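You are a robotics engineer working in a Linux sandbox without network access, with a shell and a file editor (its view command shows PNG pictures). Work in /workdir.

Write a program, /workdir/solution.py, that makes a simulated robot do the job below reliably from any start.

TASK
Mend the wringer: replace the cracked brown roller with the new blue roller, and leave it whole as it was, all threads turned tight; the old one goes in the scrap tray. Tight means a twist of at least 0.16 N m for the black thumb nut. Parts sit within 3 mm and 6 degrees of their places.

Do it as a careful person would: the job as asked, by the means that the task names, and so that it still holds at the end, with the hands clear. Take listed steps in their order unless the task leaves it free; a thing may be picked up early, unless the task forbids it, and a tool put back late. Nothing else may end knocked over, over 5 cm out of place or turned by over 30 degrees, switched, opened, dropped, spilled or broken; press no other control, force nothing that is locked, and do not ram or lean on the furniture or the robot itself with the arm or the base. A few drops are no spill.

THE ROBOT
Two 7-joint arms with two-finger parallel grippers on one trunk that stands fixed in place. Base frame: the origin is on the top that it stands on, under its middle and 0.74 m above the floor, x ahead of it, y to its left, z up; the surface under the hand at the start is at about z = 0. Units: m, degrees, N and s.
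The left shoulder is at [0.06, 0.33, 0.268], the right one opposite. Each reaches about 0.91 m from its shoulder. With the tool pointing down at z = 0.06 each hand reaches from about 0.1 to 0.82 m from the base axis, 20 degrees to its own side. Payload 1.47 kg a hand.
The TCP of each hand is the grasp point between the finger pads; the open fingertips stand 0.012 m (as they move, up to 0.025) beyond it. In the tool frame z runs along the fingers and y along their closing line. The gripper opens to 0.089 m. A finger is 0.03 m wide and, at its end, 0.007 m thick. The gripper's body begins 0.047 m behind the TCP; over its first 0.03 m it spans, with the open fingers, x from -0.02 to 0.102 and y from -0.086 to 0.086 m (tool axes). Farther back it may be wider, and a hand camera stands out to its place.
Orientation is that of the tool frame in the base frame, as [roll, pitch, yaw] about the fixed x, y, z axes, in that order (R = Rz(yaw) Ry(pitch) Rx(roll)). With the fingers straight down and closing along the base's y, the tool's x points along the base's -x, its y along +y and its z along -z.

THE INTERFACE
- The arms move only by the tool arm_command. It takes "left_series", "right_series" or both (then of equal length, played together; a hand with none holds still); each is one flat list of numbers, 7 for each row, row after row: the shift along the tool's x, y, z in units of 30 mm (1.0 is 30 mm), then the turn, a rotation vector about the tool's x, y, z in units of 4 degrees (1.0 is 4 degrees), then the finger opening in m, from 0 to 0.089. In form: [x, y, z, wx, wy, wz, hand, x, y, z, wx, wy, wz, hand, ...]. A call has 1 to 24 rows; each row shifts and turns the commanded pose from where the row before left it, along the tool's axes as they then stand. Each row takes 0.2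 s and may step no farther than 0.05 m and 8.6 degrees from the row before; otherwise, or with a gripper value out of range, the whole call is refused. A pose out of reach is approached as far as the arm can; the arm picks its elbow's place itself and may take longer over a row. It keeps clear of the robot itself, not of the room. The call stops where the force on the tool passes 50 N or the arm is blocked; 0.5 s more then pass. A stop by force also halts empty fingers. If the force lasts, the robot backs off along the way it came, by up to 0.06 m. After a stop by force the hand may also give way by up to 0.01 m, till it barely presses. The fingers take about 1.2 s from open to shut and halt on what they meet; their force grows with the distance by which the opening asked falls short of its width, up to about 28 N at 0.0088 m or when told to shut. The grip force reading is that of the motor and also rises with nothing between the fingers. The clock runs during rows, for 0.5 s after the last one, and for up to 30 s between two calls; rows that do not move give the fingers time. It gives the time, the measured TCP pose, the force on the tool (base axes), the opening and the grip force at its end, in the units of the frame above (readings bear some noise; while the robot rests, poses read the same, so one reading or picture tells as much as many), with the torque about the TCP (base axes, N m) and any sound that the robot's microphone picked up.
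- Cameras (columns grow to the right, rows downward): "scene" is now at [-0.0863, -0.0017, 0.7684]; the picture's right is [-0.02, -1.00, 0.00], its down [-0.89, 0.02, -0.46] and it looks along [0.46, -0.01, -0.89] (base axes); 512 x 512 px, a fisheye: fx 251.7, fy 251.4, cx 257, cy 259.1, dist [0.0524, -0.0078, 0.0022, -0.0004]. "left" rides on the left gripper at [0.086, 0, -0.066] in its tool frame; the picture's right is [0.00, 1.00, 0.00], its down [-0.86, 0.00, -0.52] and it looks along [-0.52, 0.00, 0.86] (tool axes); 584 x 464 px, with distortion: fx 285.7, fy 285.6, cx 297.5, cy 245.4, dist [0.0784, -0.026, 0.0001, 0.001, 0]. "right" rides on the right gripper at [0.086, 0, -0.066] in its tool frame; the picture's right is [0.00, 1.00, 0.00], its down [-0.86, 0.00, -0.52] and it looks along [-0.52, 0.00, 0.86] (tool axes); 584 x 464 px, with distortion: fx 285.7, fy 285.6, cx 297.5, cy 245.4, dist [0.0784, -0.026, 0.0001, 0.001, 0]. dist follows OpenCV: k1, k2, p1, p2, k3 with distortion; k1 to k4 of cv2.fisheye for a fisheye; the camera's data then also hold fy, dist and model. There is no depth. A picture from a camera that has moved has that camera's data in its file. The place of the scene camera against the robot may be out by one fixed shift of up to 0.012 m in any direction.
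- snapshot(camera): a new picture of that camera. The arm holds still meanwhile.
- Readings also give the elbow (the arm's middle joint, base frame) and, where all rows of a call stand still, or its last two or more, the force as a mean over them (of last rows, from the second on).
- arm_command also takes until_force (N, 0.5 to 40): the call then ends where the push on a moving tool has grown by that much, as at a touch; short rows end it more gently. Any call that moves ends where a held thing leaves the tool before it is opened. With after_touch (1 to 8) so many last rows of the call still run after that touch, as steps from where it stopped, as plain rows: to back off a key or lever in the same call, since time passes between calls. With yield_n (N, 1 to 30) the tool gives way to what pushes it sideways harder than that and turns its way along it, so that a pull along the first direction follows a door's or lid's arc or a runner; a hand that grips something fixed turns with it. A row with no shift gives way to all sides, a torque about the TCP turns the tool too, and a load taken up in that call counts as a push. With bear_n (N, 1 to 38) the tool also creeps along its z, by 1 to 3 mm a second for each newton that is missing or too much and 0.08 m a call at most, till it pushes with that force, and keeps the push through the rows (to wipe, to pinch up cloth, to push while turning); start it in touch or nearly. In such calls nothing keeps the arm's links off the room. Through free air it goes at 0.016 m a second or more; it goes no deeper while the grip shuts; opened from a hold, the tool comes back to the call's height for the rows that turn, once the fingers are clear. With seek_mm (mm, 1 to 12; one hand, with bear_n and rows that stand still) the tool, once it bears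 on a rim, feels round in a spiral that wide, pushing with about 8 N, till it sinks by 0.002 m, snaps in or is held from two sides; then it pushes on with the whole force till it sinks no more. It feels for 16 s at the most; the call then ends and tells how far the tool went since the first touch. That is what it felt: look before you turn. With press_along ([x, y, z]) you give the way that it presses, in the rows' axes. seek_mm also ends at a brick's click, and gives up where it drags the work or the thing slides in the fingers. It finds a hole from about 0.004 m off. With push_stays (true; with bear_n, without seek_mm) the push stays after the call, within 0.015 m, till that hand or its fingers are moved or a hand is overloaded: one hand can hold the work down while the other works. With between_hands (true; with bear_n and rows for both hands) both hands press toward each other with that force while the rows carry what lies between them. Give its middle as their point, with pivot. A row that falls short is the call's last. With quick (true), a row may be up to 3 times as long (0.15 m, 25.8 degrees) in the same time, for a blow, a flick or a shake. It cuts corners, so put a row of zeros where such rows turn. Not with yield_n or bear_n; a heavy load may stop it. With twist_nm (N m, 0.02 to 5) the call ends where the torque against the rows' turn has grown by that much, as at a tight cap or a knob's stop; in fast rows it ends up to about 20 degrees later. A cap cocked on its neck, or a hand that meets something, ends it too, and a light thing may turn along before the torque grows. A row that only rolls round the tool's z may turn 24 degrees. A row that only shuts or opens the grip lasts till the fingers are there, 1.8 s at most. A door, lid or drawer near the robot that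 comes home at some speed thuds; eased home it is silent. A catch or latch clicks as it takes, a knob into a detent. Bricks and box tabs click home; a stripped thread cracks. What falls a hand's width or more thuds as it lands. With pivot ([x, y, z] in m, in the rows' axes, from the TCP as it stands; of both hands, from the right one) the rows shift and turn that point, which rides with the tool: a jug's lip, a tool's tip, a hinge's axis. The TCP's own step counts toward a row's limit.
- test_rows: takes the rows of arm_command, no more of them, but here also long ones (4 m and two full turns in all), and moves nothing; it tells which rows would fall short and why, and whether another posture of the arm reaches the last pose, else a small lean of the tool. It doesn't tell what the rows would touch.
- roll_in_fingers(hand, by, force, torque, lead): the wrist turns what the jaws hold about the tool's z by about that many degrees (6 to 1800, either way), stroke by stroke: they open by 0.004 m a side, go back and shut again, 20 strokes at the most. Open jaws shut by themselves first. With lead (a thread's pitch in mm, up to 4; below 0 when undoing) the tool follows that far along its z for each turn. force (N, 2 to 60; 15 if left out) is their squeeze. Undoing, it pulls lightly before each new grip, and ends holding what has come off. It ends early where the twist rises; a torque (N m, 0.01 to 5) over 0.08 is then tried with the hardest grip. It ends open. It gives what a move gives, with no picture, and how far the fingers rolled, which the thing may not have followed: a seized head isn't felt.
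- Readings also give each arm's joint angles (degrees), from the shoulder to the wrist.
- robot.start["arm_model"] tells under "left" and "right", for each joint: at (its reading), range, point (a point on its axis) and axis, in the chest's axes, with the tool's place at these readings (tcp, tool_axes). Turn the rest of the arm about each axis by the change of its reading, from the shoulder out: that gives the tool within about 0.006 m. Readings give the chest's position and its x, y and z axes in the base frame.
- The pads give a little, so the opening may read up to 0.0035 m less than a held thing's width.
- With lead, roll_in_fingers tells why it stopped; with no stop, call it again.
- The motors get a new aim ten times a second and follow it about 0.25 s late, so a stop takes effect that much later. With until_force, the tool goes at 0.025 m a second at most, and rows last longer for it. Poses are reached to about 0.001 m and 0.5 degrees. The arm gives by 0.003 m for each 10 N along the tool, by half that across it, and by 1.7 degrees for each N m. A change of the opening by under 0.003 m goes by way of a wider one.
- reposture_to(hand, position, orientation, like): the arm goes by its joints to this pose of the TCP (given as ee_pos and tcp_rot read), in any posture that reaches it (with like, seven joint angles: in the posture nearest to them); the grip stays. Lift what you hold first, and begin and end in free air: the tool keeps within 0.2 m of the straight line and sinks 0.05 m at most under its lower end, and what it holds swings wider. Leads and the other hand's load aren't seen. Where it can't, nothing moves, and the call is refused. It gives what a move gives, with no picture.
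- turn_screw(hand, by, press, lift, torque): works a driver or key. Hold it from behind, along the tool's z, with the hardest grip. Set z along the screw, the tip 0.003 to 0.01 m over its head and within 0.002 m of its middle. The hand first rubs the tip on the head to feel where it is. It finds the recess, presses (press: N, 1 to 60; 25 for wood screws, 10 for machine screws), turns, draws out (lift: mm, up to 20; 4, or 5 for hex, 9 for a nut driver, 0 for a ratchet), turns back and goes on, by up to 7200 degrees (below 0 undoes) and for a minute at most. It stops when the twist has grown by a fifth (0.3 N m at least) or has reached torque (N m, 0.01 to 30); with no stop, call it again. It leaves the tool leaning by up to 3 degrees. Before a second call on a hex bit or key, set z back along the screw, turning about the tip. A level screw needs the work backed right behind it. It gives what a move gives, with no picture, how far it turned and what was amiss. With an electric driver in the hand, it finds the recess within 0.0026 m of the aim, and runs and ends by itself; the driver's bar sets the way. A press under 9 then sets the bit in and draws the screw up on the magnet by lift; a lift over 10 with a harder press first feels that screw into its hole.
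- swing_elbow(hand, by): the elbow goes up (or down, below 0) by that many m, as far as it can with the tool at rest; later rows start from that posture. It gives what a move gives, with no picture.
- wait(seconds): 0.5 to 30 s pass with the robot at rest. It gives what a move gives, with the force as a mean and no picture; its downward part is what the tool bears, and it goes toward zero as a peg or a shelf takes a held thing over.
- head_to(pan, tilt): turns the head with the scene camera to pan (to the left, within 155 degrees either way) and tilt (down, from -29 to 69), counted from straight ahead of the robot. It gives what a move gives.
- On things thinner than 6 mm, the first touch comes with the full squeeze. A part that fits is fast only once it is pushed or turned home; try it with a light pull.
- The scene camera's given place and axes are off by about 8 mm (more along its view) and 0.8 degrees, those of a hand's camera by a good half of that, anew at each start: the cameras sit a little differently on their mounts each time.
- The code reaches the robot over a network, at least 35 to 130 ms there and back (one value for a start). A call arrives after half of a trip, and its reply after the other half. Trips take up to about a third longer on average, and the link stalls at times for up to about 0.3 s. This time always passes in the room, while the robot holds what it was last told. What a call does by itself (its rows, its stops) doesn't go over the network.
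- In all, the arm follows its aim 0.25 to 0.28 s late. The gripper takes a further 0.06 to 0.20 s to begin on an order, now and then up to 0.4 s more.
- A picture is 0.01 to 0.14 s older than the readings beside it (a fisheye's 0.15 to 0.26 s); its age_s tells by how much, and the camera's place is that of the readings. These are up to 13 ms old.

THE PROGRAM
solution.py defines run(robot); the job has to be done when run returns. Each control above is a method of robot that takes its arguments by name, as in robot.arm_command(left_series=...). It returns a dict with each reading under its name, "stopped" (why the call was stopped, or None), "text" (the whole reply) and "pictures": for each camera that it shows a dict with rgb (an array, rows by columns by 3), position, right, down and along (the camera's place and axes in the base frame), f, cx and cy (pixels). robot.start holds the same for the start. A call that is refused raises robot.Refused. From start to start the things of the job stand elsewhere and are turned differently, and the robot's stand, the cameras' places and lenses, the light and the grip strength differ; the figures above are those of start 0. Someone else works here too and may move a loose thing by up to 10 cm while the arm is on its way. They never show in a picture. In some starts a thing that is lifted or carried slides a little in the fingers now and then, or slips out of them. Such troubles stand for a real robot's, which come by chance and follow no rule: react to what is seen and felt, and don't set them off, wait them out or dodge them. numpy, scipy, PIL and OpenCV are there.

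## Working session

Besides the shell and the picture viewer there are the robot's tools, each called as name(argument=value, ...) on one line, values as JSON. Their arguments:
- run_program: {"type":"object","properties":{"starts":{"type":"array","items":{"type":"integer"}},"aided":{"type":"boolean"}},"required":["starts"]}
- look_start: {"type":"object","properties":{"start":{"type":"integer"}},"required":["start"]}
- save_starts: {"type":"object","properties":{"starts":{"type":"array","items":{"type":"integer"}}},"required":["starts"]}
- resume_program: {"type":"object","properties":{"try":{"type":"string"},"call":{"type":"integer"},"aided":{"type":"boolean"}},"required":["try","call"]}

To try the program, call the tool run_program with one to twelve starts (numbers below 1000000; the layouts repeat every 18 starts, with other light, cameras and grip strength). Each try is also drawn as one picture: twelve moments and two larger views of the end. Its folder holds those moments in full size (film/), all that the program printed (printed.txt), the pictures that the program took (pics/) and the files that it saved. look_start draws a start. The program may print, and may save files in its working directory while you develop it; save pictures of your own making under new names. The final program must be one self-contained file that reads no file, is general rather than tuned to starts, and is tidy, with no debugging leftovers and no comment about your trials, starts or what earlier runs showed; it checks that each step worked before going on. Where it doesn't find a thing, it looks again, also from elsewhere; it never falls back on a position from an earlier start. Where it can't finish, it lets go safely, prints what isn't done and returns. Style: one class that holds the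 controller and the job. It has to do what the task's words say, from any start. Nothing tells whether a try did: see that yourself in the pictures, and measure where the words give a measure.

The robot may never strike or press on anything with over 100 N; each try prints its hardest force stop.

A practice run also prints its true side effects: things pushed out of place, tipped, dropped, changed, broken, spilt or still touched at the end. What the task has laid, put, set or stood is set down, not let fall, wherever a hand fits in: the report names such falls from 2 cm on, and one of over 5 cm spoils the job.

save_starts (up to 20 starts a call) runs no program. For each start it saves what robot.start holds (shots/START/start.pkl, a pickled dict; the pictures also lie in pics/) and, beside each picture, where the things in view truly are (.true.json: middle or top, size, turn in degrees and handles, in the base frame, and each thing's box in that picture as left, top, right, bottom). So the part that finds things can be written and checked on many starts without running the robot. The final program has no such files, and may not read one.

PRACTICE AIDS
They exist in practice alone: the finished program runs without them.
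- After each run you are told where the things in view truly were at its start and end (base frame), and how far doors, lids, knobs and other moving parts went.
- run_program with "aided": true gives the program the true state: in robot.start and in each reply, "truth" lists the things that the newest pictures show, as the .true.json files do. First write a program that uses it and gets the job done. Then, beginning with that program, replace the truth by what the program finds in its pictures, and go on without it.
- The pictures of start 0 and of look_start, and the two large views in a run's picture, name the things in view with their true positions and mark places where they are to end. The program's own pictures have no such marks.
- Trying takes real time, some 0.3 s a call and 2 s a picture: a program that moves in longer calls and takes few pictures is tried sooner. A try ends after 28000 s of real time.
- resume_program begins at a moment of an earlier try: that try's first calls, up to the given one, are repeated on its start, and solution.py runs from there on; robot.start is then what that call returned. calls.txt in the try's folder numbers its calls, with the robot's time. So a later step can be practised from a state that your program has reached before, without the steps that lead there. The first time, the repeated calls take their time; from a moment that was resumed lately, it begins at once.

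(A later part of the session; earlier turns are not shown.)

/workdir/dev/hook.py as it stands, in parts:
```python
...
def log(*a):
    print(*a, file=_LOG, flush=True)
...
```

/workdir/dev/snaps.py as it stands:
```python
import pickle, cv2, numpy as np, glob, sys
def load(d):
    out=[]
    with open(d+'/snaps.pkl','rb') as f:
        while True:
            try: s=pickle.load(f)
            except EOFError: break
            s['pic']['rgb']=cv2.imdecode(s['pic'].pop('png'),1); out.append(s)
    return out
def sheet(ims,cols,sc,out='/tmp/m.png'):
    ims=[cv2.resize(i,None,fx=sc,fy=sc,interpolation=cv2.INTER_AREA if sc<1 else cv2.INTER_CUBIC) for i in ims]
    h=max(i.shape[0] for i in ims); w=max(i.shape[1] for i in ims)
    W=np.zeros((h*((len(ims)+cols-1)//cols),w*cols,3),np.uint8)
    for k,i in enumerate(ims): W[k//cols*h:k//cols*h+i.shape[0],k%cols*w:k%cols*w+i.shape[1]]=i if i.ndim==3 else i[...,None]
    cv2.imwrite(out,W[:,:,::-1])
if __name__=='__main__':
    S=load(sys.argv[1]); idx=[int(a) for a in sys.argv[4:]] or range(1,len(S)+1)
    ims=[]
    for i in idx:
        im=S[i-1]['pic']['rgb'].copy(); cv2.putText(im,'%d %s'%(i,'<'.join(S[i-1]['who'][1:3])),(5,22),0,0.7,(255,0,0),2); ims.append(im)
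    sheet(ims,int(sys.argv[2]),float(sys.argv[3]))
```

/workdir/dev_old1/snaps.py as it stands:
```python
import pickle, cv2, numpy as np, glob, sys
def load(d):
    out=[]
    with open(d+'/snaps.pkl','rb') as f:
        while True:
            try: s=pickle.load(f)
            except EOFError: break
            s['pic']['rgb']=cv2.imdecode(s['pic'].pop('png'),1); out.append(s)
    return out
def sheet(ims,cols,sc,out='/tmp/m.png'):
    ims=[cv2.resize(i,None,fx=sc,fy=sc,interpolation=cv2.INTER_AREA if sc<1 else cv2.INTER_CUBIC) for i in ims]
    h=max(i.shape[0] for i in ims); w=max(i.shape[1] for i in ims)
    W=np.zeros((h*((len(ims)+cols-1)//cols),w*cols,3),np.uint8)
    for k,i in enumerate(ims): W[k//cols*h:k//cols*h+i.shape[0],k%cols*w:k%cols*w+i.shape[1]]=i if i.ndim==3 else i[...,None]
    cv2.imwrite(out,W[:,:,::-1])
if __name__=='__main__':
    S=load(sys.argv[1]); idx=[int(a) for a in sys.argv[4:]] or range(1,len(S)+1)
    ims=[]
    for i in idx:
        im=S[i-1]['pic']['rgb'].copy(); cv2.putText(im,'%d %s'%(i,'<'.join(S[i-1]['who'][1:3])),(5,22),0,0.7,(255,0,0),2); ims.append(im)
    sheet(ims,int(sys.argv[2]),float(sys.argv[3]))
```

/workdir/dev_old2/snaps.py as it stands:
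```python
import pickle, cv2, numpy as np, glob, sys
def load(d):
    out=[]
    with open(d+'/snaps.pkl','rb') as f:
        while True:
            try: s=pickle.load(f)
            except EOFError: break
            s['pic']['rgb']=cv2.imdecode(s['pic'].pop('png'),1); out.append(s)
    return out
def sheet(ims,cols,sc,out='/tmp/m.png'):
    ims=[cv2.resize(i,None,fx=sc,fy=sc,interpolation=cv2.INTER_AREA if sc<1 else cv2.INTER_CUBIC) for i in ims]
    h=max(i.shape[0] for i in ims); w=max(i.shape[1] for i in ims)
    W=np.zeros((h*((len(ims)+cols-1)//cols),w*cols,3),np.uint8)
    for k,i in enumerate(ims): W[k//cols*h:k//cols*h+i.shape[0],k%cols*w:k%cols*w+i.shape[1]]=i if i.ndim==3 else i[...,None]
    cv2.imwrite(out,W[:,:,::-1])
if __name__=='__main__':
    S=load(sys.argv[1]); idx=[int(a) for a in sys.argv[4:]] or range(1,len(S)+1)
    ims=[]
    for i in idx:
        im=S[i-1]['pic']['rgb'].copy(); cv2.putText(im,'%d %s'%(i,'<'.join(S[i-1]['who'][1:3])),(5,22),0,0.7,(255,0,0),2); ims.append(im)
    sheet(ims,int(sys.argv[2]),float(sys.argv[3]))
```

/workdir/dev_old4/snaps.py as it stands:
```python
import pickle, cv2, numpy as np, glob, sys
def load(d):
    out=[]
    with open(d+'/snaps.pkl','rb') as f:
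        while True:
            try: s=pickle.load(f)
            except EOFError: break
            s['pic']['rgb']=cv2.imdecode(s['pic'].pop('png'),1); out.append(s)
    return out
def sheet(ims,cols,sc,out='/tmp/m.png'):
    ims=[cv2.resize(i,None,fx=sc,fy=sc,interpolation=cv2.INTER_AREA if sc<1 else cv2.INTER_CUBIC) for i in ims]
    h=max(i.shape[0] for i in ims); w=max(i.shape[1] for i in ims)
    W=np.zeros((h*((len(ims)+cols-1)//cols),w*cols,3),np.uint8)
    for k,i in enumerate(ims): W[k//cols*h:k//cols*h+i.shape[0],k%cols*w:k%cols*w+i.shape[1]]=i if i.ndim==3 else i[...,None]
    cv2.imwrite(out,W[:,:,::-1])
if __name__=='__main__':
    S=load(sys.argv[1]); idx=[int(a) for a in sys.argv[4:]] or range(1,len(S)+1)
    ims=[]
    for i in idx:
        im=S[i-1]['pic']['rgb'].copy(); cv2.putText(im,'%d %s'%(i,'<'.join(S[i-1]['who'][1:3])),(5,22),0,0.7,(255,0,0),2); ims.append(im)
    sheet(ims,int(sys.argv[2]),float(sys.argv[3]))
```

```bash
cd /workdir && grep -E "^# (fit in|askew|caught|plan|wringer|recentre)" runs/031_start334/log.txt | cut -c1-170; echo; grep -E "^# " runs/031_start339/log.txt | grep -v "match\|rod" | cut -c1-170 | sed -n 1,60p
```

```text
# wringer ([195.5, 319.4, 0.0], -90.1) 0.30013171810643585
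# recentre ([-0.2, 0.5, 0.0], 0.0) ([195.3, 319.9, 0.0], -90.1)
# recentre ([-0.4, 0.1, 0.0], 0.0) ([194.9, 320.0, 0.0], -90.1)
# plan bar left True ([194.9, 307.7, 197.2], 89.9) [ 0.    0.5  -0.87] ([360.6, 763.9, 31.2], 149.9) [-0.43  0.25 -0.87]
# plan far bearing left True ([206.5, 215.0, 141.7], 179.9) [-0.53  0.   -0.85] ([355.8, 260.1, 33.7], -120.1) [-0.27 -0.46 -0.85]
# plan near bearing left True ([206.8, 425.0, 141.7], 179.9) [-0.53  0.   -0.85] ([355.8, 399.9, 33.7], 119.9) [-0.26  0.46 -0.85]
# plan old roller left True ([202.0, 320.0, 116.4], 89.9) [-0.44  0.   -0.9 ] ([265.2, -29.6, 40.0], -0.5) [-0. -0. -1.]
# plan new roller left True ([62.5, 631.6, 36.0], 123.3) [ 0.  0. -1.] ([202.0, 320.0, 116.4], 89.9) [-0.44  0.   -0.9 ]
# fit in new roller [0. 0.] -0.4 [-0.5  0.5]
# plan near bearing left True ([356.9, 399.5, 33.7], 122.0) [-0.28  0.45 -0.85] ([206.8, 425.0, 141.7], 179.9) [-0.53  0.   -0.85]
# askew near bearing 2
# fit in near bearing [0. 0.] -0.2 [0.6 0.4]
# plan far bearing left True ([356.8, 259.8, 33.7], -121.8) [-0.28 -0.45 -0.85] ([206.5, 215.0, 141.7], 179.9) [-0.53  0.   -0.85]
# askew far bearing 2
# fit in far bearing [0. 0.] -0.3 [-0.1 -0.4]
# plan bar left True ([358.6, 766.4, 31.2], 149.9) [-0.43  0.25 -0.87] ([194.9, 307.7, 197.2], 89.9) [ 0.    0.5  -0.87]
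# caught True 0.02
# fit in bar [0. 0.] 36.6 [-0.6 -0.1]
# caught True 0.06
# fit in bar [0.0012 0.    ] 36.7 [ 0.5 -1.2]
# caught True 0.02
# fit in bar [-0.0012  0.    ] 36.0 [0.  0.9]
# caught True 0.23
# fit in bar [0.     0.0009] 36.5 [0. 0.]
# caught True 0.15
# fit in bar [ 0.     -0.0009] 36.6 [0.6 0.3]
# caught True 0.28
# fit in bar [0.0024 0.    ] 36.6 [ 0.1 -0.4]
# fit in bar [-0.0024  0.    ] -0.3 [0.2 0.1]
# plan near nut left True ([409.7, 548.4, 26.9], 31.1) [ 0. -0. -1.] ([195.1, 470.0, 222.4], 44.9) [ 0. -0. -1.]
# fit in near nut [0. 0.] -1.4 [-0.1 -0.2]
# plan far nut left True ([410.0, 109.4, 26.9], -50.1) [-0. -0. -1.] ([194.7, 170.0, 222.4], -60.1) [-0. -0. -1.]
# fit in far nut [0. 0.] -2.4 [ 0.3 -0.1]

# found wringer ([194.0, 318.0, 0.0], 90.0) 0.8
# found tray ([260.0, -30.0, 0.0], 177.0) 0.68
# found new roller ([146.0, 528.0, 0.0], 165.0) 0.66
# wringer ([195.1, 318.9, 0.0], -90.0) 0.29991338468953005
# recentre ([-0.1, 1.1, 0.0], 0.0) ([195.0, 320.0, 0.0], -90.0)
# set down far nut -0.3 True
# recentre ([-0.1, -0.1, 0.0], 0.0) ([194.9, 319.9, 0.0], -90.0)
# set down near nut 1.1 True
# plan bar left True ([194.9, 307.6, 197.2], 90.0) [ 0.    0.5  -0.87] ([122.3, 790.0, 31.2], 180.0) [-0.5   0.   -0.87]
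# set down bar 0.2 True
# plan far bearing left True ([206.6, 214.9, 141.7], 180.0) [-0.53  0.   -0.85] ([330.0, 218.3, 33.7], 90.0) [ 0.    0.53 -0.85]
# set down far bearing 0.7 True
# plan near bearing left True ([206.7, 424.9, 141.7], 180.0) [-0.53  0.   -0.85] ([60.1, 675.8, 33.7], -150.0) [-0.46 -0.26 -0.85]
# set down near bearing 0.7 True
# recognise tray ([271.8, -29.0, 0.0], 3.0) [('tray', ([265.6, -29.8, 0.0], 179.7), (0.74), (0.97))]
# plan old roller left True ([202.0, 319.9, 116.4], 90.0) [-0.44  0.   -0.9 ] ([265.6, -29.8, 40.0], -0.3) [-0. -0. -1.]
# set down old roller 0.4 True
# recognise tray ([273.6, -29.8, 0.0], 177.0) [('tray', ([266.0, -30.3, 0.0], 179.7), (0.73), (0.79))]
# recognise old roller ([266.3, -31.1, 4.0], 179.7) [('old roller', ([266.3, -32.8, 4.0], 179.6), (0.94), (0.79))]
# in tray [[-0.118, 0.003, 0.004], [0.118, 0.002, 0.004]]
# recognise new roller ([141.8, 529.0, 0.0], 159.0) [('new roller', ([145.2, 529.9, 0.0], 162.2), (0.89), (0.8))]
# plan new roller left True ([145.9, 532.0, 35.8], -17.8) [-0.04 -0.13 -0.99] ([202.0, 319.9, 116.4], -90.0) [-0.44  0.   -0.9 ]
# confirm new roller ([145.2, 530.6, 0.0], 162.6) 0.88 0.7 0.4
# fit in new roller [0. 0.] -0.3 [0.5 0.6]
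# confirm new roller ([195.2, 321.5, 82.0], -90.0) 0.73 1.6 0.1
# recognise near bearing ([51.8, 668.4, 0.0], 0.0) [('bearing', ([51.7, 670.5, 0.0], -60.1), (0.9), (0.71)), ('edgewise bearing', ([50.9, 669.9, 0.0], 29.1), (0.44), (0.5
# plan near bearing left True ([61.9, 676.3, 33.7], -150.1) [-0.46 -0.26 -0.85] ([206.7, 424.9, 141.7], 180.0) [-0.53  0.   -0.85]
# confirm near bearing ([52.8, 670.9, 0.0], -60.3) 0.94 1.2 0.2
# askew near bearing 1
# fit in near bearing [0. 0.] 1.4 [0.4 0.5]
# confirm near bearing ([195.2, 426.0, 108.0], -91.1) 0.66 1.1 1.0
# recognise far bearing ([330.5, 229.2, 0.0], 0.0) [('bearing', ([330.4, 228.8, 0.0], -178.7), (0.89), (0.86)), ('edgewise bearing', ([330.7, 229.9, 0.0], -92.1), (0.53),
# plan far bearing left True ([330.7, 217.2, 33.7], 91.3) [-0.01  0.53 -0.85] ([206.6, 214.9, 141.7], 180.0) [-0.53  0.   -0.85]
# confirm far bearing ([330.1, 228.0, 0.0], -178.3) 0.86 0.9 0.4
# askew far bearing 1
# fit in far bearing [0. 0.] -0.4 [-0.3  0.3]
# confirm far bearing ([194.9, 215.6, 108.0], -89.7) 0.63 0.7 0.4
# recognise bar ([109.2, 790.3, 0.0], 0.0) [('bar', ([108.9, 790.2, 0.0], 0.2), (0.87), (0.83))]
# plan bar left True ([121.2, 790.2, 31.2], -179.8) [-0.5  -0.   -0.87] ([194.9, 307.6, 197.2], 90.0) [ 0.    0.5  -0.87]
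# confirm bar ([108.9, 790.6, 0.0], 0.2) 0.9 0.4 0.0
# fit in bar [0. 0.] 0.7 [-0.8 -0.8]
# confirm bar ([194.4, 319.9, 166.0], -90.1) 0.69 0.5 0.0
# recognise near nut ([430.1, 607.4, 0.0], 0.0) [('upturned nut', ([429.9, 606.8, 0.0], -163.6), (0.87), (0.86)), ('nut', ([430.0, 606.8, 0.0], -163.6), (0.86), (0.85))]
# plan near nut left True ([431.4, 613.1, 30.3], 76.4) [-0.06 -0.25 -0.97] ([448.4, 655.2, 27.9], -13.6) [ 0.84 -0.2  -0.5 ]
# confirm near nut ([428.2, 602.4, 0.0], -163.6) 0.88 4.6 0.0
# set down near nut -0.5 True
# recognise near nut ([485.4, 649.7, 0.0], 0.0) [('nut', ([485.9, 649.6, 0.0], -163.6), (0.73), (0.86)), ('upturned nut', ([486.9, 649.4, 0.0], -163.6), (0.52), (0.81))]
# plan near nut left True ([485.9, 649.6, 26.9], 31.4) [ 0. -0. -1.] ([195.0, 469.9, 222.4], 45.0) [ 0. -0. -1.]
# confirm near nut ([486.1, 649.7, 0.0], -163.6) 0.74 0.2 0.0
# sag near nut ([191.6, 471.3, 215.8], -150.5) ([191.6, 471.3, 216.1], -150.5) 0.99
# fit in near nut [0. 0.] -1.0 [0.2 0.1]
# tight the twist at the wrist rose to the torque asked for 1.0
# nut at True ([195.0, 470.1, 185.8], -90.0) 0.87762713
# recognise far nut ([349.4, 90.2, 0.0], 0.0) [('nut', ([349.9, 90.3, 0.0], 100.2), (0.87), (0.9)), ('upturned nut', ([349.9, 90.0, 0.0], 100.2), (0.44), (0.82))]
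# plan far nut left True ([349.9, 90.3, 26.9], -34.8) [-0. -0. -1.] ([194.9, 169.9, 222.4], -45.0) [-0. -0. -1.]
# confirm far nut ([350.2, 90.1, 0.0], 100.2) 0.88 0.4 0.0
# sag far nut ([194.3, 171.8, 216.0], 90.0) ([194.3, 171.8, 215.5], 90.0) 0.94
# fit in far nut [0. 0.] -1.9 [-0.1  0.2]
# tight the twist at the wrist rose to the torque asked for 1.0
# nut at True ([194.8, 170.0, 186.3], -90.0) 0.8630357
```

```bash
cd /workdir && grep -nE "snap|true|^#" runs/031_start339/log.txt | grep -A22 -B8 "recognise near nut (\[430" | cut -c1-200
```

```text
644:# confirm bar ([194.4, 319.9, 166.0], -90.1) 0.69 0.5 0.0
647:  snap 62 left look<round_about<locate<attempt
648:  true [('umb nut', [0.43, 0.607, 0.009], 0.0, 0), ('ure bar', [0.195, 0.319, 0.176], -90.0, 1)]
651:  snap 63 left look<round_about<locate<attempt
652:  true [('umb nut', [0.43, 0.607, 0.009], 0.0, 0), ('ure bar', [0.195, 0.319, 0.176], -90.0, 1)]
654:  snap 64 left look<round_about<locate<attempt
655:  true [('umb nut', [0.43, 0.607, 0.009], 0.0, 0), ('bearing', [0.196, 0.426, 0.13], -90.0, 1)]
656:# match near nut ([430.1, 607.4, 0.0], 0.0) 1.15
657:# recognise near nut ([430.1, 607.4, 0.0], 0.0) [('upturned nut', ([429.9, 606.8, 0.0], -163.6), (0.87), (0.86)), ('nut', ([430.0, 606.8, 0.0], -163.6), (0.86), (0.85))]
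659:# plan near nut left True ([431.4, 613.1, 30.3], 76.4) [-0.06 -0.25 -0.97] ([448.4, 655.2, 27.9], -13.6) [ 0.84 -0.2  -0.5 ]
661:  snap 65 left look<close_in<attempt<transfer
662:  true [('umb nut', [0.43, 0.607, 0.009], 0.0, 0), ('ure bar', [0.195, 0.319, 0.176], -90.0, 1)]
663:# confirm near nut ([428.2, 602.4, 0.0], -163.6) 0.88 4.6 0.0
675:# set down near nut -0.5 True
683:  snap 66 left look<round_about<locate<attempt
684:  true [('umb nut', [0.486, 0.649, 0.009], -83.0, 0), ('ure bar', [0.195, 0.319, 0.176], -90.0, 1)]
687:  snap 67 left look<round_about<locate<attempt
688:  true [('umb nut', [0.486, 0.649, 0.009], -83.0, 0), ('ure bar', [0.195, 0.319, 0.176], -90.0, 1)]
690:  snap 68 left look<round_about<locate<attempt
691:  true [('umb nut', [0.486, 0.649, 0.009], -83.0, 0), ('ure bar', [0.195, 0.319, 0.176], -90.0, 1)]
692:# match near nut ([485.4, 649.7, 0.0], 0.0) 1.12
693:# recognise near nut ([485.4, 649.7, 0.0], 0.0) [('nut', ([485.9, 649.6, 0.0], -163.6), (0.73), (0.86)), ('upturned nut', ([486.9, 649.4, 0.0], -163.6), (0.52), (0.81))]
695:# plan near nut left True ([485.9, 649.6, 26.9], 31.4) [ 0. -0. -1.] ([195.0, 469.9, 222.4], 45.0) [ 0. -0. -1.]
697:  snap 69 left look<close_in<attempt<transfer
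698:  true [('umb nut', [0.486, 0.649, 0.009], -83.0, 0), ('ure bar', [0.195, 0.319, 0.176], -90.0, 1)]
699:# confirm near nut ([486.1, 649.7, 0.0], -163.6) 0.74 0.2 0.0
707:  snap 70 left look<sag<fit_in<deliver
708:  true [('umb nut', [0.192, 0.471, 0.225], -70.0, 1), ('bearing', [0.196, 0.426, 0.13], -90.0, 1)]
709:# sag near nut ([191.6, 471.3, 215.8], -150.5) ([191.6, 471.3, 216.1], -150.5) 0.99
718:# fit in near nut [0. 0.] -1.0 [0.2 0.1]
755:# tight the twist at the wrist rose to the torque asked for 1.0
```

```bash
cd /workdir && python3 dev/snaps.py runs/031_start339 4 0.68 62 63 64 65; grep -B1 -E "snap 6[2-5] " runs/031_start339/log.txt | cut -c1-110; cat > dev/t48.py <<'E'
import re,glob
R=[]
for f in sorted(glob.glob('/workdir/runs/0[123]*/log.txt')):
    if int(f.split('/')[-2][:3])<19: continue
    true=None
    for l in open(f):
        if l.startswith('  true'): true=l
        if l.startswith('# recognise') and l.count("[('")==1 and l.count("('")==2:
            F=re.findall(r"\('(.*?)', \(\[(.*?), (.*?), .*?\], .*?\), \(?([0-9.]+)\)?, \(?([0-9.]+)",l)
            a,b=[float(x[3])+float(x[4]) for x in F]
            if a>1.1: R.append((round(a-b,2),f.split('/')[-2],F[0][0],F[1][0],F[0][1:],true[7:70] if true else ''))
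print(len(R))
for r in sorted(R)[:22]: print(r)
E
python3 dev/t48.py | cut -c1-200
```

```text
1112.5 l glide<round_about<locate [0.4291, 0.6061, 0.2754] [-179.9, 0.2, -83.4] F [-0.3, -0.3, 0.9] T [0.01, 0
  snap 62 left look<round_about<locate<attempt
--
1122.8 l glide<round_about<locate [0.4291, 0.6059, 0.2739] [-179.9, 0.0, 156.9] F [0.6, 0.0, -1.0] T [0.0, 0.0
  snap 63 left look<round_about<locate<attempt
--
1128.0 l glide<round_about<locate [0.432, 0.6035, 0.3123] [-180.0, -0.1, 36.7] F [-0.7, 0.1, -0.2] T [0.03, 0.
  snap 64 left look<round_about<locate<attempt
--
1139.3 l glide<travel<close_in [0.43, 0.6127, 0.0849] [-179.9, 14.8, 76.6] F [0.1, -0.5, -0.2] T [0.0, 0.0, -0
  snap 65 left look<close_in<attempt<transfer
366
(0.0, '021_start203', 'edgewise bearing', 'lying bearing', ('416.9', '111.2', '0.56', '0.59'), "[('bearing', [0.419, 0.11, 0.017], -49.0, 133), (' spring', [0.")
(0.0, '021_start203', 'edgewise bearing', 'lying bearing', ('418.5', '111.6', '0.5', '0.61'), "[('bearing', [0.419, 0.11, 0.017], -49.0, 133), (' spring', [0.")
(0.0, '021_start203', 'edgewise bearing', 'lying bearing', ('418.5', '111.8', '0.5', '0.61'), "[('bearing', [0.419, 0.11, 0.017], -49.0, 133), (' spring', [0.")
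(0.0, '021_start203', 'edgewise bearing', 'lying bearing', ('418.6', '112.2', '0.65', '0.49'), "[('bearing', [0.419, 0.11, 0.017], -49.0, 133), (' spring', [0.")
(0.0, '021_start203', 'lying bearing', 'edgewise bearing', ('416.9', '111.7', '0.52', '0.59'), "[('bearing', [0.419, 0.11, 0.017], -49.0, 133), (' spring', [0.")
(0.0, '022_start228', 'lying bearing', 'edgewise bearing', ('411.7', '110.7', '0.89', '0.78'), "[('bearing', [0.414, 0.116, 0.012], -20.0, 90), (' spring', [0.")
(0.0, '022_start231', 'edgewise bearing', 'lying bearing', ('496.6', '11.7', '0.91', '0.83'), "[('bearing', [0.498, 0.017, 0.012], 165.0, 90), (' spring', [0.")
(0.01, '022_start228', 'edgewise bearing', 'lying bearing', ('350.7', '249.1', '0.88', '0.88'), "[('bearing', [0.351, 0.255, 0.012], -3.0, 90), (' spring', [0.3")
(0.01, '022_start228', 'edgewise bearing', 'lying bearing', ('410.0', '109.2', '0.91', '0.89'), "[('bearing', [0.412, 0.115, 0.012], -18.0, 90), ('umb nut', [0.")
(0.01, '022_start231', 'edgewise bearing', 'lying bearing', ('347.2', '247.9', '0.85', '0.74'), "[('bearing', [0.343, 0.251, 0.012], -120.0, 90), (' spring', [0")
(0.02, '021_start203', 'edgewise bearing', 'lying bearing', ('418.2', '111.4', '0.52', '0.6'), "[('bearing', [0.419, 0.11, 0.017], -49.0, 133), (' spring', [0.")
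(0.02, '021_start203', 'edgewise bearing', 'lying bearing', ('418.5', '113.0', '0.71', '0.49'), "[('bearing', [0.419, 0.11, 0.017], -49.0, 133), (' spring', [0.")
(0.02, '021_start203', 'lying bearing', 'edgewise bearing', ('418.7', '111.5', '0.63', '0.49'), "[('bearing', [0.419, 0.11, 0.017], -49.0, 133), (' spring', [0.")
(0.02, '021_start203', 'lying bearing', 'edgewise bearing', ('418.8', '111.7', '0.61', '0.5'), "[('bearing', [0.419, 0.11, 0.017], -49.0, 133), (' spring', [0.")
(0.02, '021_start203', 'lying bearing', 'edgewise bearing', ('419.3', '114.8', '0.71', '0.47'), "[('bearing', [0.418, 0.11, 0.017], -49.0, 133), ('bearing', [0.")
(0.02, '022_start228', 'edgewise bearing', 'lying bearing', ('352.0', '246.6', '0.86', '0.76'), "[('bearing', [0.352, 0.253, 0.012], 4.0, 90), (' spring', [0.35")
(0.02, '022_start228', 'edgewise bearing', 'lying bearing', ('410.3', '110.0', '0.92', '0.9'), "[('bearing', [0.412, 0.115, 0.012], -23.0, 90), ('umb nut', [0.")
(0.02, '031_start339', 'upturned nut', 'nut', ('429.9', '606.8', '0.87', '0.86'), "[('umb nut', [0.43, 0.607, 0.009], 0.0, 0), ('bearing', [0.196,")
(0.03, '020_start206', 'edgewise bearing', 'lying bearing', ('465.6', '377.5', '0.9', '0.83'), "[('bearing', [0.462, 0.382, 0.012], -145.0, 90), (' spring', [0")
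(0.03, '020_start213', 'edgewise bearing', 'lying bearing', ('299.6', '196.1', '0.85', '0.88'), "[('bearing', [0.297, 0.201, 0.012], -149.0, 90), (' spring', [0")
(0.03, '021_start203', 'edgewise bearing', 'lying bearing', ('418.3', '111.3', '0.51', '0.62'), "[('bearing', [0.419, 0.11, 0.017], -49.0, 133), (' spring', [0.")
(0.03, '021_start203', 'lying bearing', 'edgewise bearing', ('416.8', '111.9', '0.59', '0.6'), "[('bearing', [0.419, 0.11, 0.017], -49.0, 133), (' spring', [0.")
```

View /tmp/m.png

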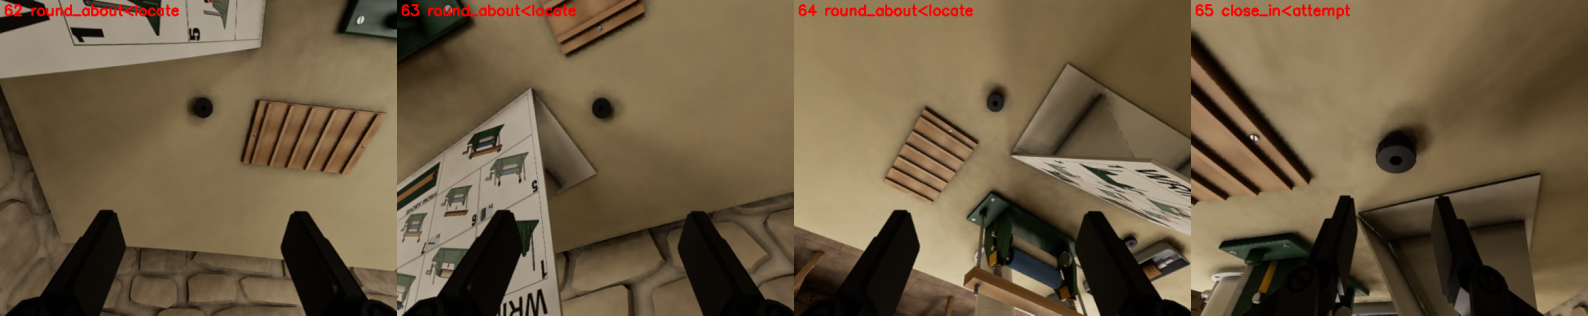

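```bash
cd /workdir && wc -l dev/p*.py && cat dev/clean.py && cat dev/mk.sh && ls runs | tail -20
```

```text
  105 dev/p1.py
  251 dev/p1b.py
  158 dev/p2.py
  181 dev/p3.py
  296 dev/p4.py
  605 dev/p5.py
    7 dev/pics.py
 1603 total
import re, ast
src = ''.join(open('/workdir/dev/%s.py' % n).read() for n in ('p1', 'p1b', 'p2', 'p3', 'p4', 'p5'))
src = '\n'.join(l for l in src.split('\n') if not l.lstrip().startswith('note('))
src = src.rstrip('\n') + '\n\n\ndef run(robot):\n    WringerRepair(robot).mend()\n'
ast.parse(src)
assert 'note(' not in src and 'fmt(' not in src
open('/workdir/solution.py', 'w').write(src)
print(len(src.split('\n')), 'lines; longest', max(map(len, src.split('\n'))))
cd /workdir; cat dev/p1.py dev/p1b.py dev/p2.py dev/p3.py dev/p4.py dev/p5.py dev/hook.py ${1:-dev/devrun.py} > solution.py; python3 -m py_compile solution.py
028_start312
028_start313
028_start314
028_start315
028_start316
028_start317
029_start310
030_start310
031_start324
031_start325
031_start326
031_start328
031_start329
031_start331
031_start332
031_start334
031_start335
031_start336
031_start338
031_start339
```

```bash
cd /workdir && cat dev/p1.py dev/p1b.py
```

```text
"""Replaces the cracked roller of a table wringer with the new one."""
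import contextlib
import functools
import itertools
import operator
from types import SimpleNamespace

import cv2
import numpy as np
from scipy.ndimage import maximum_filter1d
from scipy.spatial.transform import Rotation

HANDS = ('left', 'right')
OPEN = 0.089
inv, first = np.linalg.inv, operator.itemgetter(0)


def shift(x=0.0, y=0.0, z=0.0):
    pose = np.eye(4)
    pose[:3, 3] = x, y, z
    return pose


def spin(vector):
    pose = np.eye(4)
    pose[:3, :3] = cv2.Rodrigues(np.asarray(vector, float))[0]
    return pose


def turn(axis, degrees):
    return spin(np.radians(degrees) * np.eye(3)['xyz'.index(axis)])


def turn_vector(pose):
    return Rotation.from_matrix(pose[:3, :3]).as_rotvec()


def placed(pose, points):
    return np.asarray(points, float) @ pose[:3, :3].T + pose[:3, 3]


def at_height(pose, z):
    return shift(z=z - pose[2, 3]) @ pose


def gap(a, b):
    """Distance (m) and angle (degrees) between two poses."""
    return np.linalg.norm(a[:3, 3] - b[:3, 3]), np.degrees(np.linalg.norm(turn_vector(inv(a) @ b)))


def bearing_of(vector):
    return np.degrees(np.arctan2(vector[1], vector[0]))


def wrap(degrees):
    return (degrees + 180) % 360 - 180


def downward(heading=0.0, lean=0.0, roll=0.0):
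    """Tool pointing down, its camera toward `heading`; `lean` tips the fingers that way."""
    return turn('z', heading) @ turn('x', 180 + roll) @ turn('y', lean)


def retreat(tool):
    """Two tool poses that lead open fingers up from a part, at first within the plane between them."""
    clear = shift(*0.03 * (np.eye(3)[2] - tool[2, 1] * tool[:3, 1])) @ tool
    return clear, shift(z=0.025) @ clear


def box(xs, ys, zs):
    return np.array(list(itertools.product(xs, ys, zs)), float)


def cylinder(radius, ends, axis='z', sides=32):
    angles = np.arange(sides) * 2 * np.pi / sides
    points = np.array([[radius * np.cos(a), radius * np.sin(a), e] for e in ends for a in angles])
    return np.roll(points, 1, axis=1) if axis == 'x' else points


def lattice(solids, spacing=0.014):
    """Points that fill the solids' bounding boxes."""
    return np.concatenate([
        box(*(np.linspace(low, high, int((high - low) / spacing) + 2) for low, high in zip(s.min(0), s.max(0))))
        for s in solids])


def tip_reach(opening):
    """How far the fingertips stand beyond the TCP."""
    return np.sqrt(0.055 ** 2 - (opening / 2 - 0.009) ** 2) - 0.0299


def finger_solids(opening):
    tip, inner = tip_reach(opening), opening / 2
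    sections = [(0.015, 0.008, tip - 0.02, tip), (0.016, 0.017, tip - 0.044, tip - 0.02),
                (0.02, 0.04, -0.06, tip - 0.044)]
    return [box((-half, half), (side * inner, side * (inner + thick)), (back, front))
            for side in (1, -1) for half, thick, back, front in sections]


@functools.lru_cache
def gripper_points(opening):
    body = [box((-0.04, 0.04), (-0.075, 0.075), (-0.09, -0.047)), box((-0.05, 0.05), (-0.052, 0.052), (-0.3, -0.09)),
            box((0.03, 0.104), (-0.024, 0.024), (-0.1, -0.045))]
    return np.concatenate([lattice(finger_solids(opening), 0.008), lattice(body, 0.02)])


WRIST = lattice([box((-0.05, 0.05), (-0.05, 0.05), (-0.055,))])

# Sizes of the parts (m). A thing's frame stands under its middle, x along the wringer's axis.
ROD_SPAN, CHEEK_SPAN = 0.15, 0.105
PITCH, THREAD, NUT_GRIP = 0.00125, 0.009, 0.028
RUBBER = np.concatenate([cylinder(0.02, (-0.072, 0.072), 'x'), cylinder(0.018, (-0.074, 0.074), 'x')]) + [0, 0, 0.02]
RODS = [cylinder(0.004, (0.0, 0.2015)) + [x, 0, 0] for x in (-ROD_SPAN, ROD_SPAN)]
CHEEKS = [box((x - 0.007, x + 0.007), (-half, half), (0.0, top))
          for x in (-CHEEK_SPAN, CHEEK_SPAN) for half, top in ((0.042, 0.09), (0.024, 0.128))]
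BASE = [box((-0.168, 0.168), (-0.05, 0.05), (0.0, 0.01)), box((-0.1, 0.1), (-0.02, 0.02), (0.0, 0.08)),
        box((0.07, 0.1), (-0.05, 0.05), (0.0, 0.08))]
CRANK = [box((0.115, 0.165), (-0.05, 0.05), (0.0, 0.085)), box((0.165, 0.24), (-0.05, 0.05), (0.0, 0.14))]
BLOCK = [*(box((0.008 * side, 0.0117 * side), (-0.0115, 0.0115), (0.004, 0.028)) for side in (1, -1)),
         box((-0.008, 0.008), (-0.007, 0.007), (0.0, 0.028)), cylinder(0.004, (0.028, 0.0415), sides=12)]
TRAY = [box((-0.14, 0.14), (-0.055, 0.055), (0.0, 0.004)),
        *(box((-0.14, 0.14), (0.053 * side, 0.055 * side), (0.0, 0.03)) for side in (1, -1)),
        *(box((0.138 * side, 0.14 * side), (-0.055, 0.055), (0.0, 0.03)) for side in (1, -1))]
SPRING = cylinder(0.009, (0.0, 0.03), sides=24)
SPRING_SEAT = shift(z=0.028)

# Where the parts sit in the wringer, whose x points to the crank, and how far above that they enter it.
SEATS = {'near nut': shift(-ROD_SPAN, 0, 0.1865), 'far nut': shift(ROD_SPAN, 0, 0.1865), 'bar': shift(z=0.166),
         'near spring': shift(-CHEEK_SPAN, 0, 0.136), 'far spring': shift(CHEEK_SPAN, 0, 0.136),
         'near bearing': shift(-CHEEK_SPAN, 0, 0.108), 'far bearing': shift(CHEEK_SPAN, 0, 0.108),
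         'old roller': shift(z=0.082), 'new roller': shift(z=0.082)}
ENTRY = {'nut': 0.006, 'bar': 0.0355, 'spring': 0.014, 'bearing': 0.019, 'roller': 0.034}
# Offsets along and across the fingers at which a part is tried where it catches.
SEARCH = 0.001 * np.array([(0, 0), (1.2, 0), (-1.2, 0), (0, 0.9), (0, -0.9), (2.4, 0), (-2.4, 0),
                           (1.2, 0.9), (-1.2, -0.9), (1.2, -0.9), (-1.2, 0.9), (3.6, 0), (-3.6, 0)])

MAP_CORNER, MAP_CELL, MAP_SHAPE = np.array([-0.35, -0.95]), 0.005, (400, 260)
TABLE_MIDDLE, TABLE_COLOUR = np.array([0.2, 0.0, 0.0]), np.float32([160, 150, 118])
PERCH, LOW, TALL, WALL, LEAFLET_SLOPE = 0.018, 0.025, 0.29, 0.6, 2.8
MOUNT_SLACK = (0.004, 0.004, 0.004, 0.4, 0.4, 0.4)
STROKE, TWIST = 300.0, 0.25


def patch(length, width, z, x=0.0):
    return box((x - length / 2, x + length / 2), (-width / 2, width / 2), (z,))


def model(solids, pattern, colour=None, mix=None, **details):
    """What the program knows about a kind of thing in one way of resting.

    solids: its convex pieces; pattern: (colour, flat region, weight) as seen from above; mix: the blend of
    redness, blueness and brightness in which its outline stands out; outlined and hiding: the pieces that make
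    this outline and those that may cover it; hues: other colours in which they may show; period: the turn after
    which it looks the same (0 if round); overhead: the height from which it is looked at; doubt: how far along
    itself its pattern may mislead.
    For gripping: the height z and width of the grip, the opening beforehand, how far the fingertips may reach
    beyond the grip and that lie off the middle, and the hand's headings, leans and rolls; turn_leans: its
    leans before and after turning the thing up when it has toppled."""
    usual = dict(outlined=solids, hiding=[], hues=(), period=180, offsets=(0,), headings=(0, 180), leans=(0,), rolls=(0,),
                 overhead=0.08, doubt=(0,), turns_to=None, turn_leans=(-15, 60), loose=False)
    return SimpleNamespace(solids=solids, pattern=pattern, colour=colour, mix=mix, **{**usual, **details})


def toppled(kind, z, turning, **details):
    """The model of a small part that rests another way up, with its grip at height z."""
    upright = vars(MODELS[kind])
    rest = shift(z=z) @ turning @ shift(z=-upright['z'])
    moved = {key: [placed(rest, solid) for solid in upright[key]] for key in ('solids', 'outlined', 'hiding')}
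    return SimpleNamespace(**{**upright, **moved, 'z': z, 'rest': rest, 'period': 360, 'turns_to': kind, **details})


def loosely(part):
    """The model of a small part that is just to be fetched out of a corner, however it comes to lie in the fingers."""
    grips = dict(opening=0.052, headings=range(0, 360, 15), leans=(0, -25, 45), depths=(part.z - 0.0075, part.z - 0.012))
    return SimpleNamespace(**{**vars(part), **grips, 'turns_to': None, 'loose': True})


def spot(colour, size, z, weight):
    return [(colour, patch(size, size, z), weight), (colour, patch(0.065, 0.065, z), -weight)]


ROLLER = dict(solids=[RUBBER, cylinder(0.009, (-0.118, 0.118), 'x') + [0, 0, 0.02]], outlined=[RUBBER], z=0.02,
              width=0.04, opening=0.056, depths=(0.017, 0.008, 0.003), offsets=(0, 0.015, -0.015, 0.03, -0.03),
              leans=(0, 15, 30), rolls=(0, 8, -8, 16, -16, 26, -26), overhead=0.12)
ROUND = dict(period=0, headings=range(0, 360, 15))
MODELS = {
    'wringer': model([*BASE, *CHEEKS, *RODS, *CRANK],
                     [('wood', patch(0.25, 0.024, 0.186), 0.3), ('green', patch(0.32, 0.09, 0.01), 0.3),
                      ('dark', patch(0.02, 0.02, 0.2, ROD_SPAN), 0.2), ('dark', patch(0.02, 0.02, 0.2, -ROD_SPAN), 0.2)]),
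    'tray': model(TRAY, [('grey', patch(0.27, 0.1, 0.015), 2.2), ('grey', patch(0.33, 0.16, 0.015), -2.2)],
                  'grey', (0, 2, -0.5), outlined=[np.concatenate(TRAY)], overhead=0.2, doubt=(0, 0.014, -0.014)),
    'new roller': model(pattern=[('blue', patch(0.15, 0.04, 0.02), 1.0)], colour='blue', mix=(-1, 1, 0), **ROLLER),
    'old roller': model(pattern=[('wood', patch(0.15, 0.04, 0.02), 1.6), ('wood', patch(0.21, 0.075, 0.02), -1.6)],
                        colour='wood', mix=(2, -1, 0), **ROLLER),
    'bar': model([box((-0.168, 0.168), (-0.017, 0.017), (0.0, 0.02))],
                 [('wood', patch(0.336, 0.034, 0.015), 1.7), ('wood', patch(0.36, 0.08, 0.015), -1.7)], 'wood', (3, -1, 0.6),
                 overhead=0.2, z=0.01, width=0.034, opening=0.052, depths=(0.0078, 0.004, 0.0), offsets=(0, 0.025, -0.025),
                 leans=(0, 15, 30)),
    'nut': model([cylinder(0.0152, (0.006, 0.017)), cylinder(0.0095, (0.0, 0.006))], spot('dark', 0.024, 0.012, 1.3),
                 'dark', (0, 2, -0.5), z=0.0115, width=0.0304, opening=0.046, depths=(0.0093,), **ROUND),
    'bearing': model([*BLOCK, placed(SPRING_SEAT, SPRING)],
                     spot('brass', 0.026, 0.016, 1.6) + spot('metal', 0.026, 0.016, 0.6), 'metal', (1, -1.5, 0),
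                     outlined=BLOCK, hiding=[placed(SPRING_SEAT, SPRING)], hues=('metal', 'brass'),
                     z=0.015, width=0.024, opening=0.036, depths=(0.003,), headings=(90, -90), leans=(32,),
                     turn_leans=(-25, 60)),
    'spring': model([SPRING], spot('steel', 0.018, 0.012, 1.6), 'steel', (0, 5, -0.8),
                    outlined=[cylinder(0.008, (0.001, 0.029), sides=24)], z=0.015, width=0.018, opening=0.034, depths=(0.003,), **ROUND),
}
MODELS['lying nut'] = toppled('nut', 0.0152, turn('y', 90))
MODELS['upturned nut'] = toppled('nut', 0.0055, turn('y', 180), turns_to='lying nut', period=0)
MODELS['lying bearing'] = toppled('bearing', 0.012, turn('y', 90))
MODELS['edgewise bearing'] = toppled('bearing', 0.012, turn('y', 90) @ turn('z', 90))
MODELS['lying spring'] = toppled('spring', 0.009, turn('y', 90), period=180, doubt=(0, 0.007, -0.007))


def kind_of(name):
    return name.split()[-1]


def spring_of(name):
    return name.replace('bearing', 'spring') if kind_of(name) == 'bearing' else None


def is_small(name):
    return kind_of(name) in ('nut', 'bearing', 'spring')


def beneath(pose):
    """The level pose on the table under a pose."""
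    return shift(*pose[:2, 3]) @ turn('z', bearing_of(pose[:3, 0]))


def in_wringer(pose):
    return pose[2, 3] > 0.06


def as_held(part, grasp):
    """Tool poses in a part's frame, as (cost, pose), for setting it down with the present grasp."""
    return [(0.0, turn('z', yaw) @ inv(grasp)) for yaw in range(0, 360, 360 if part.period else 30)]


def holds(part):
    """Ways to hold a part, each as two lists of (cost, tool pose in its frame): for taking it and for setting
    it down. A round part may be set down turned about its axis, and a toppled one is turned up on the way."""
    def tools(cost, z, headings, lean, rolls, offset, inward):
        back = shift(inward[0], 0, inward[1] - tip_reach(part.width))
        return [(cost + abs(roll) / 60, turn('z', heading) @ shift(offset, 0, z) @ downward(0, lean, roll) @ back)
                for heading in headings for roll in rolls]

    if part.turns_to:
        leans, heights = np.radians(part.turn_leans), np.array([part.z, MODELS[part.turns_to].z])
        inward = np.linalg.solve(np.transpose([-np.sin(leans), np.cos(leans)]), heights - 0.0025 - 0.015 * abs(np.sin(leans)))
        headings = range(0, 360, part.period or 15), range(0, 360, 30)
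        return [[tools(0, z, heading, lean, (0,), 0, inward) for z, heading, lean in zip(heights, headings, part.turn_leans)]]
    ways = []
    for lean, depth, offset in itertools.product(part.leans, part.depths, part.offsets):
        cost = abs(lean - part.leans[0]) / 60 + (part.depths[0] - depth) / 0.016 + (offset / 0.025) ** 2
        poses = tools(cost, part.z, part.headings, lean, part.rolls, offset, (0, depth))
        ways += [(poses, poses)] if len(poses) > 2 else [([pose], [pose]) for pose in poses]
    return ways


def log_colours(rgb):
    red, green, blue = np.moveaxis(np.log(rgb + 10), -1, 0)
    return np.stack([red - green, blue - green, green], -1)


def tones(rgb, usual):
    """Redness, blueness and brightness of each pixel against the table top, whose colour is near `usual`."""
    rgb, table = cv2.GaussianBlur(rgb.astype(np.float32), (0, 0), 0.9), usual
    pixels = rgb[::3, ::3].reshape(-1, 3)
    for reach in (0.07, 0.05, 0.04):
        apart = np.abs(log_colours(pixels) - log_colours(table))
        near = (apart[:, :2] < [reach, 1.5 * reach]).all(1) & (pixels[:, 1] > 0.55 * usual[1])
        if near.mean() > 0.03:
            table = np.median(pixels[near], axis=0)
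    return log_colours(rgb * TABLE_COLOUR / table) - log_colours(TABLE_COLOUR)


def closed(mask, size=5):
    return cv2.morphologyEx(np.uint8(mask), cv2.MORPH_CLOSE, np.ones((size, size), np.uint8)) > 0


def colour_mask(image, colour):
    red, blue, light = image[..., 0], image[..., 1], image[..., 2]
    redder, bluer = red + 0.13 * light, blue - 0.2 * light
    neutral = (bluer > 0.08) & (blue > 0.02) & (blue < 0.33) & (red > -0.18) & (red < 0.08)
    brass = (red - blue > 0.4) & (blue < -0.15)
    return {
        'table': lambda: (np.abs(redder) < 0.04) & (np.abs(bluer) < 0.06) & (light > -1.0),
        'wood': lambda: (redder > 0.06) & (bluer < -0.02) & (light > -1.0),
        'brass': lambda: brass,
        'steel': lambda: closed(neutral & (light > -0.8)),
        'metal': lambda: closed(brass | neutral),
        'green': lambda: (red < -0.2) & (blue < 0.2),
        'blue': lambda: (red < -0.25) & (blue > 0.33),
        'grey': lambda: neutral,
        'dark': lambda: (neutral & (light < -0.45)) | ((light < -1.25) & (red > -0.15)),
        'white': lambda: neutral & (light > -0.35),
    }[colour]()


def project(view, camera, points):
    """Pixels of points as `camera` sees them; NaN outside the lens's field."""
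    x, y, z = np.moveaxis(placed(inv(camera), points), -1, 0)
    k, radius = view['dist'], np.hypot(x, y) + 1e-12
    off_axis = np.arctan2(radius, z)
    if view['model'] == 'fisheye':
        scale = off_axis * np.polyval([*k[3::-1], 1], off_axis ** 2) / radius
        u, v = x * scale, y * scale
    else:
        x, y = (np.tan(np.minimum(off_axis, 1.0)) * value / radius for value in (x, y))
        square = x * x + y * y
        scale = np.polyval([k[4], k[1], k[0], 1], square)
        u = x * scale + 2 * k[2] * x * y + k[3] * (square + 2 * x * x)
        v = y * scale + 2 * k[3] * x * y + k[2] * (square + 2 * y * y)
    pixels = np.stack([view['cx'] + view['f'] * u, view['cy'] + view['fy'] * v], -1)
    return np.where((off_axis < 1.1)[..., None], pixels, np.nan)


def look_up(image, pixels):
    """Image values at an array (rows x columns x 2) of pixels; 0 outside."""
    pixels = np.nan_to_num(pixels, nan=-9.0).astype(np.float32)
    return cv2.remap(image.astype(np.float32), pixels, None, cv2.INTER_LINEAR)


def fill_hull(image, points, value):
    points = points[np.isfinite(points[:, 0])]
    if len(points) > 2:
        cv2.fillConvexPoly(image, cv2.convexHull(np.round(points * 16).astype(np.int32)), float(value), shift=4)
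    return image


def largest_hull(mask):
    """The convex hull of a mask's largest blob, as a mask."""
    _, labels, sizes, _ = cv2.connectedComponentsWithStats(mask)
    blob = np.uint8(labels == 1 + sizes[1:, cv2.CC_STAT_AREA].argmax())
    return fill_hull(blob, cv2.findNonZero(blob)[:, 0], 1) > 0


def grid(origin, cell, shape, z):
    """Points of a level grid whose columns run along x and rows along y."""
    rows, columns = np.indices(shape)
    return np.dstack([origin[0] + cell * columns, origin[1] + cell * rows, np.full(shape, z)])


def distances(heights):
    """Map of the distance to the nearest thing on a height map."""
    return cv2.distanceTransform(np.uint8(heights == 0), cv2.DIST_L2, 5) * MAP_CELL


def on_map(points):
    return (points[..., :2] - MAP_CORNER) / MAP_CELL


FLOOR = grid(MAP_CORNER, MAP_CELL, MAP_SHAPE, 0.0)
```

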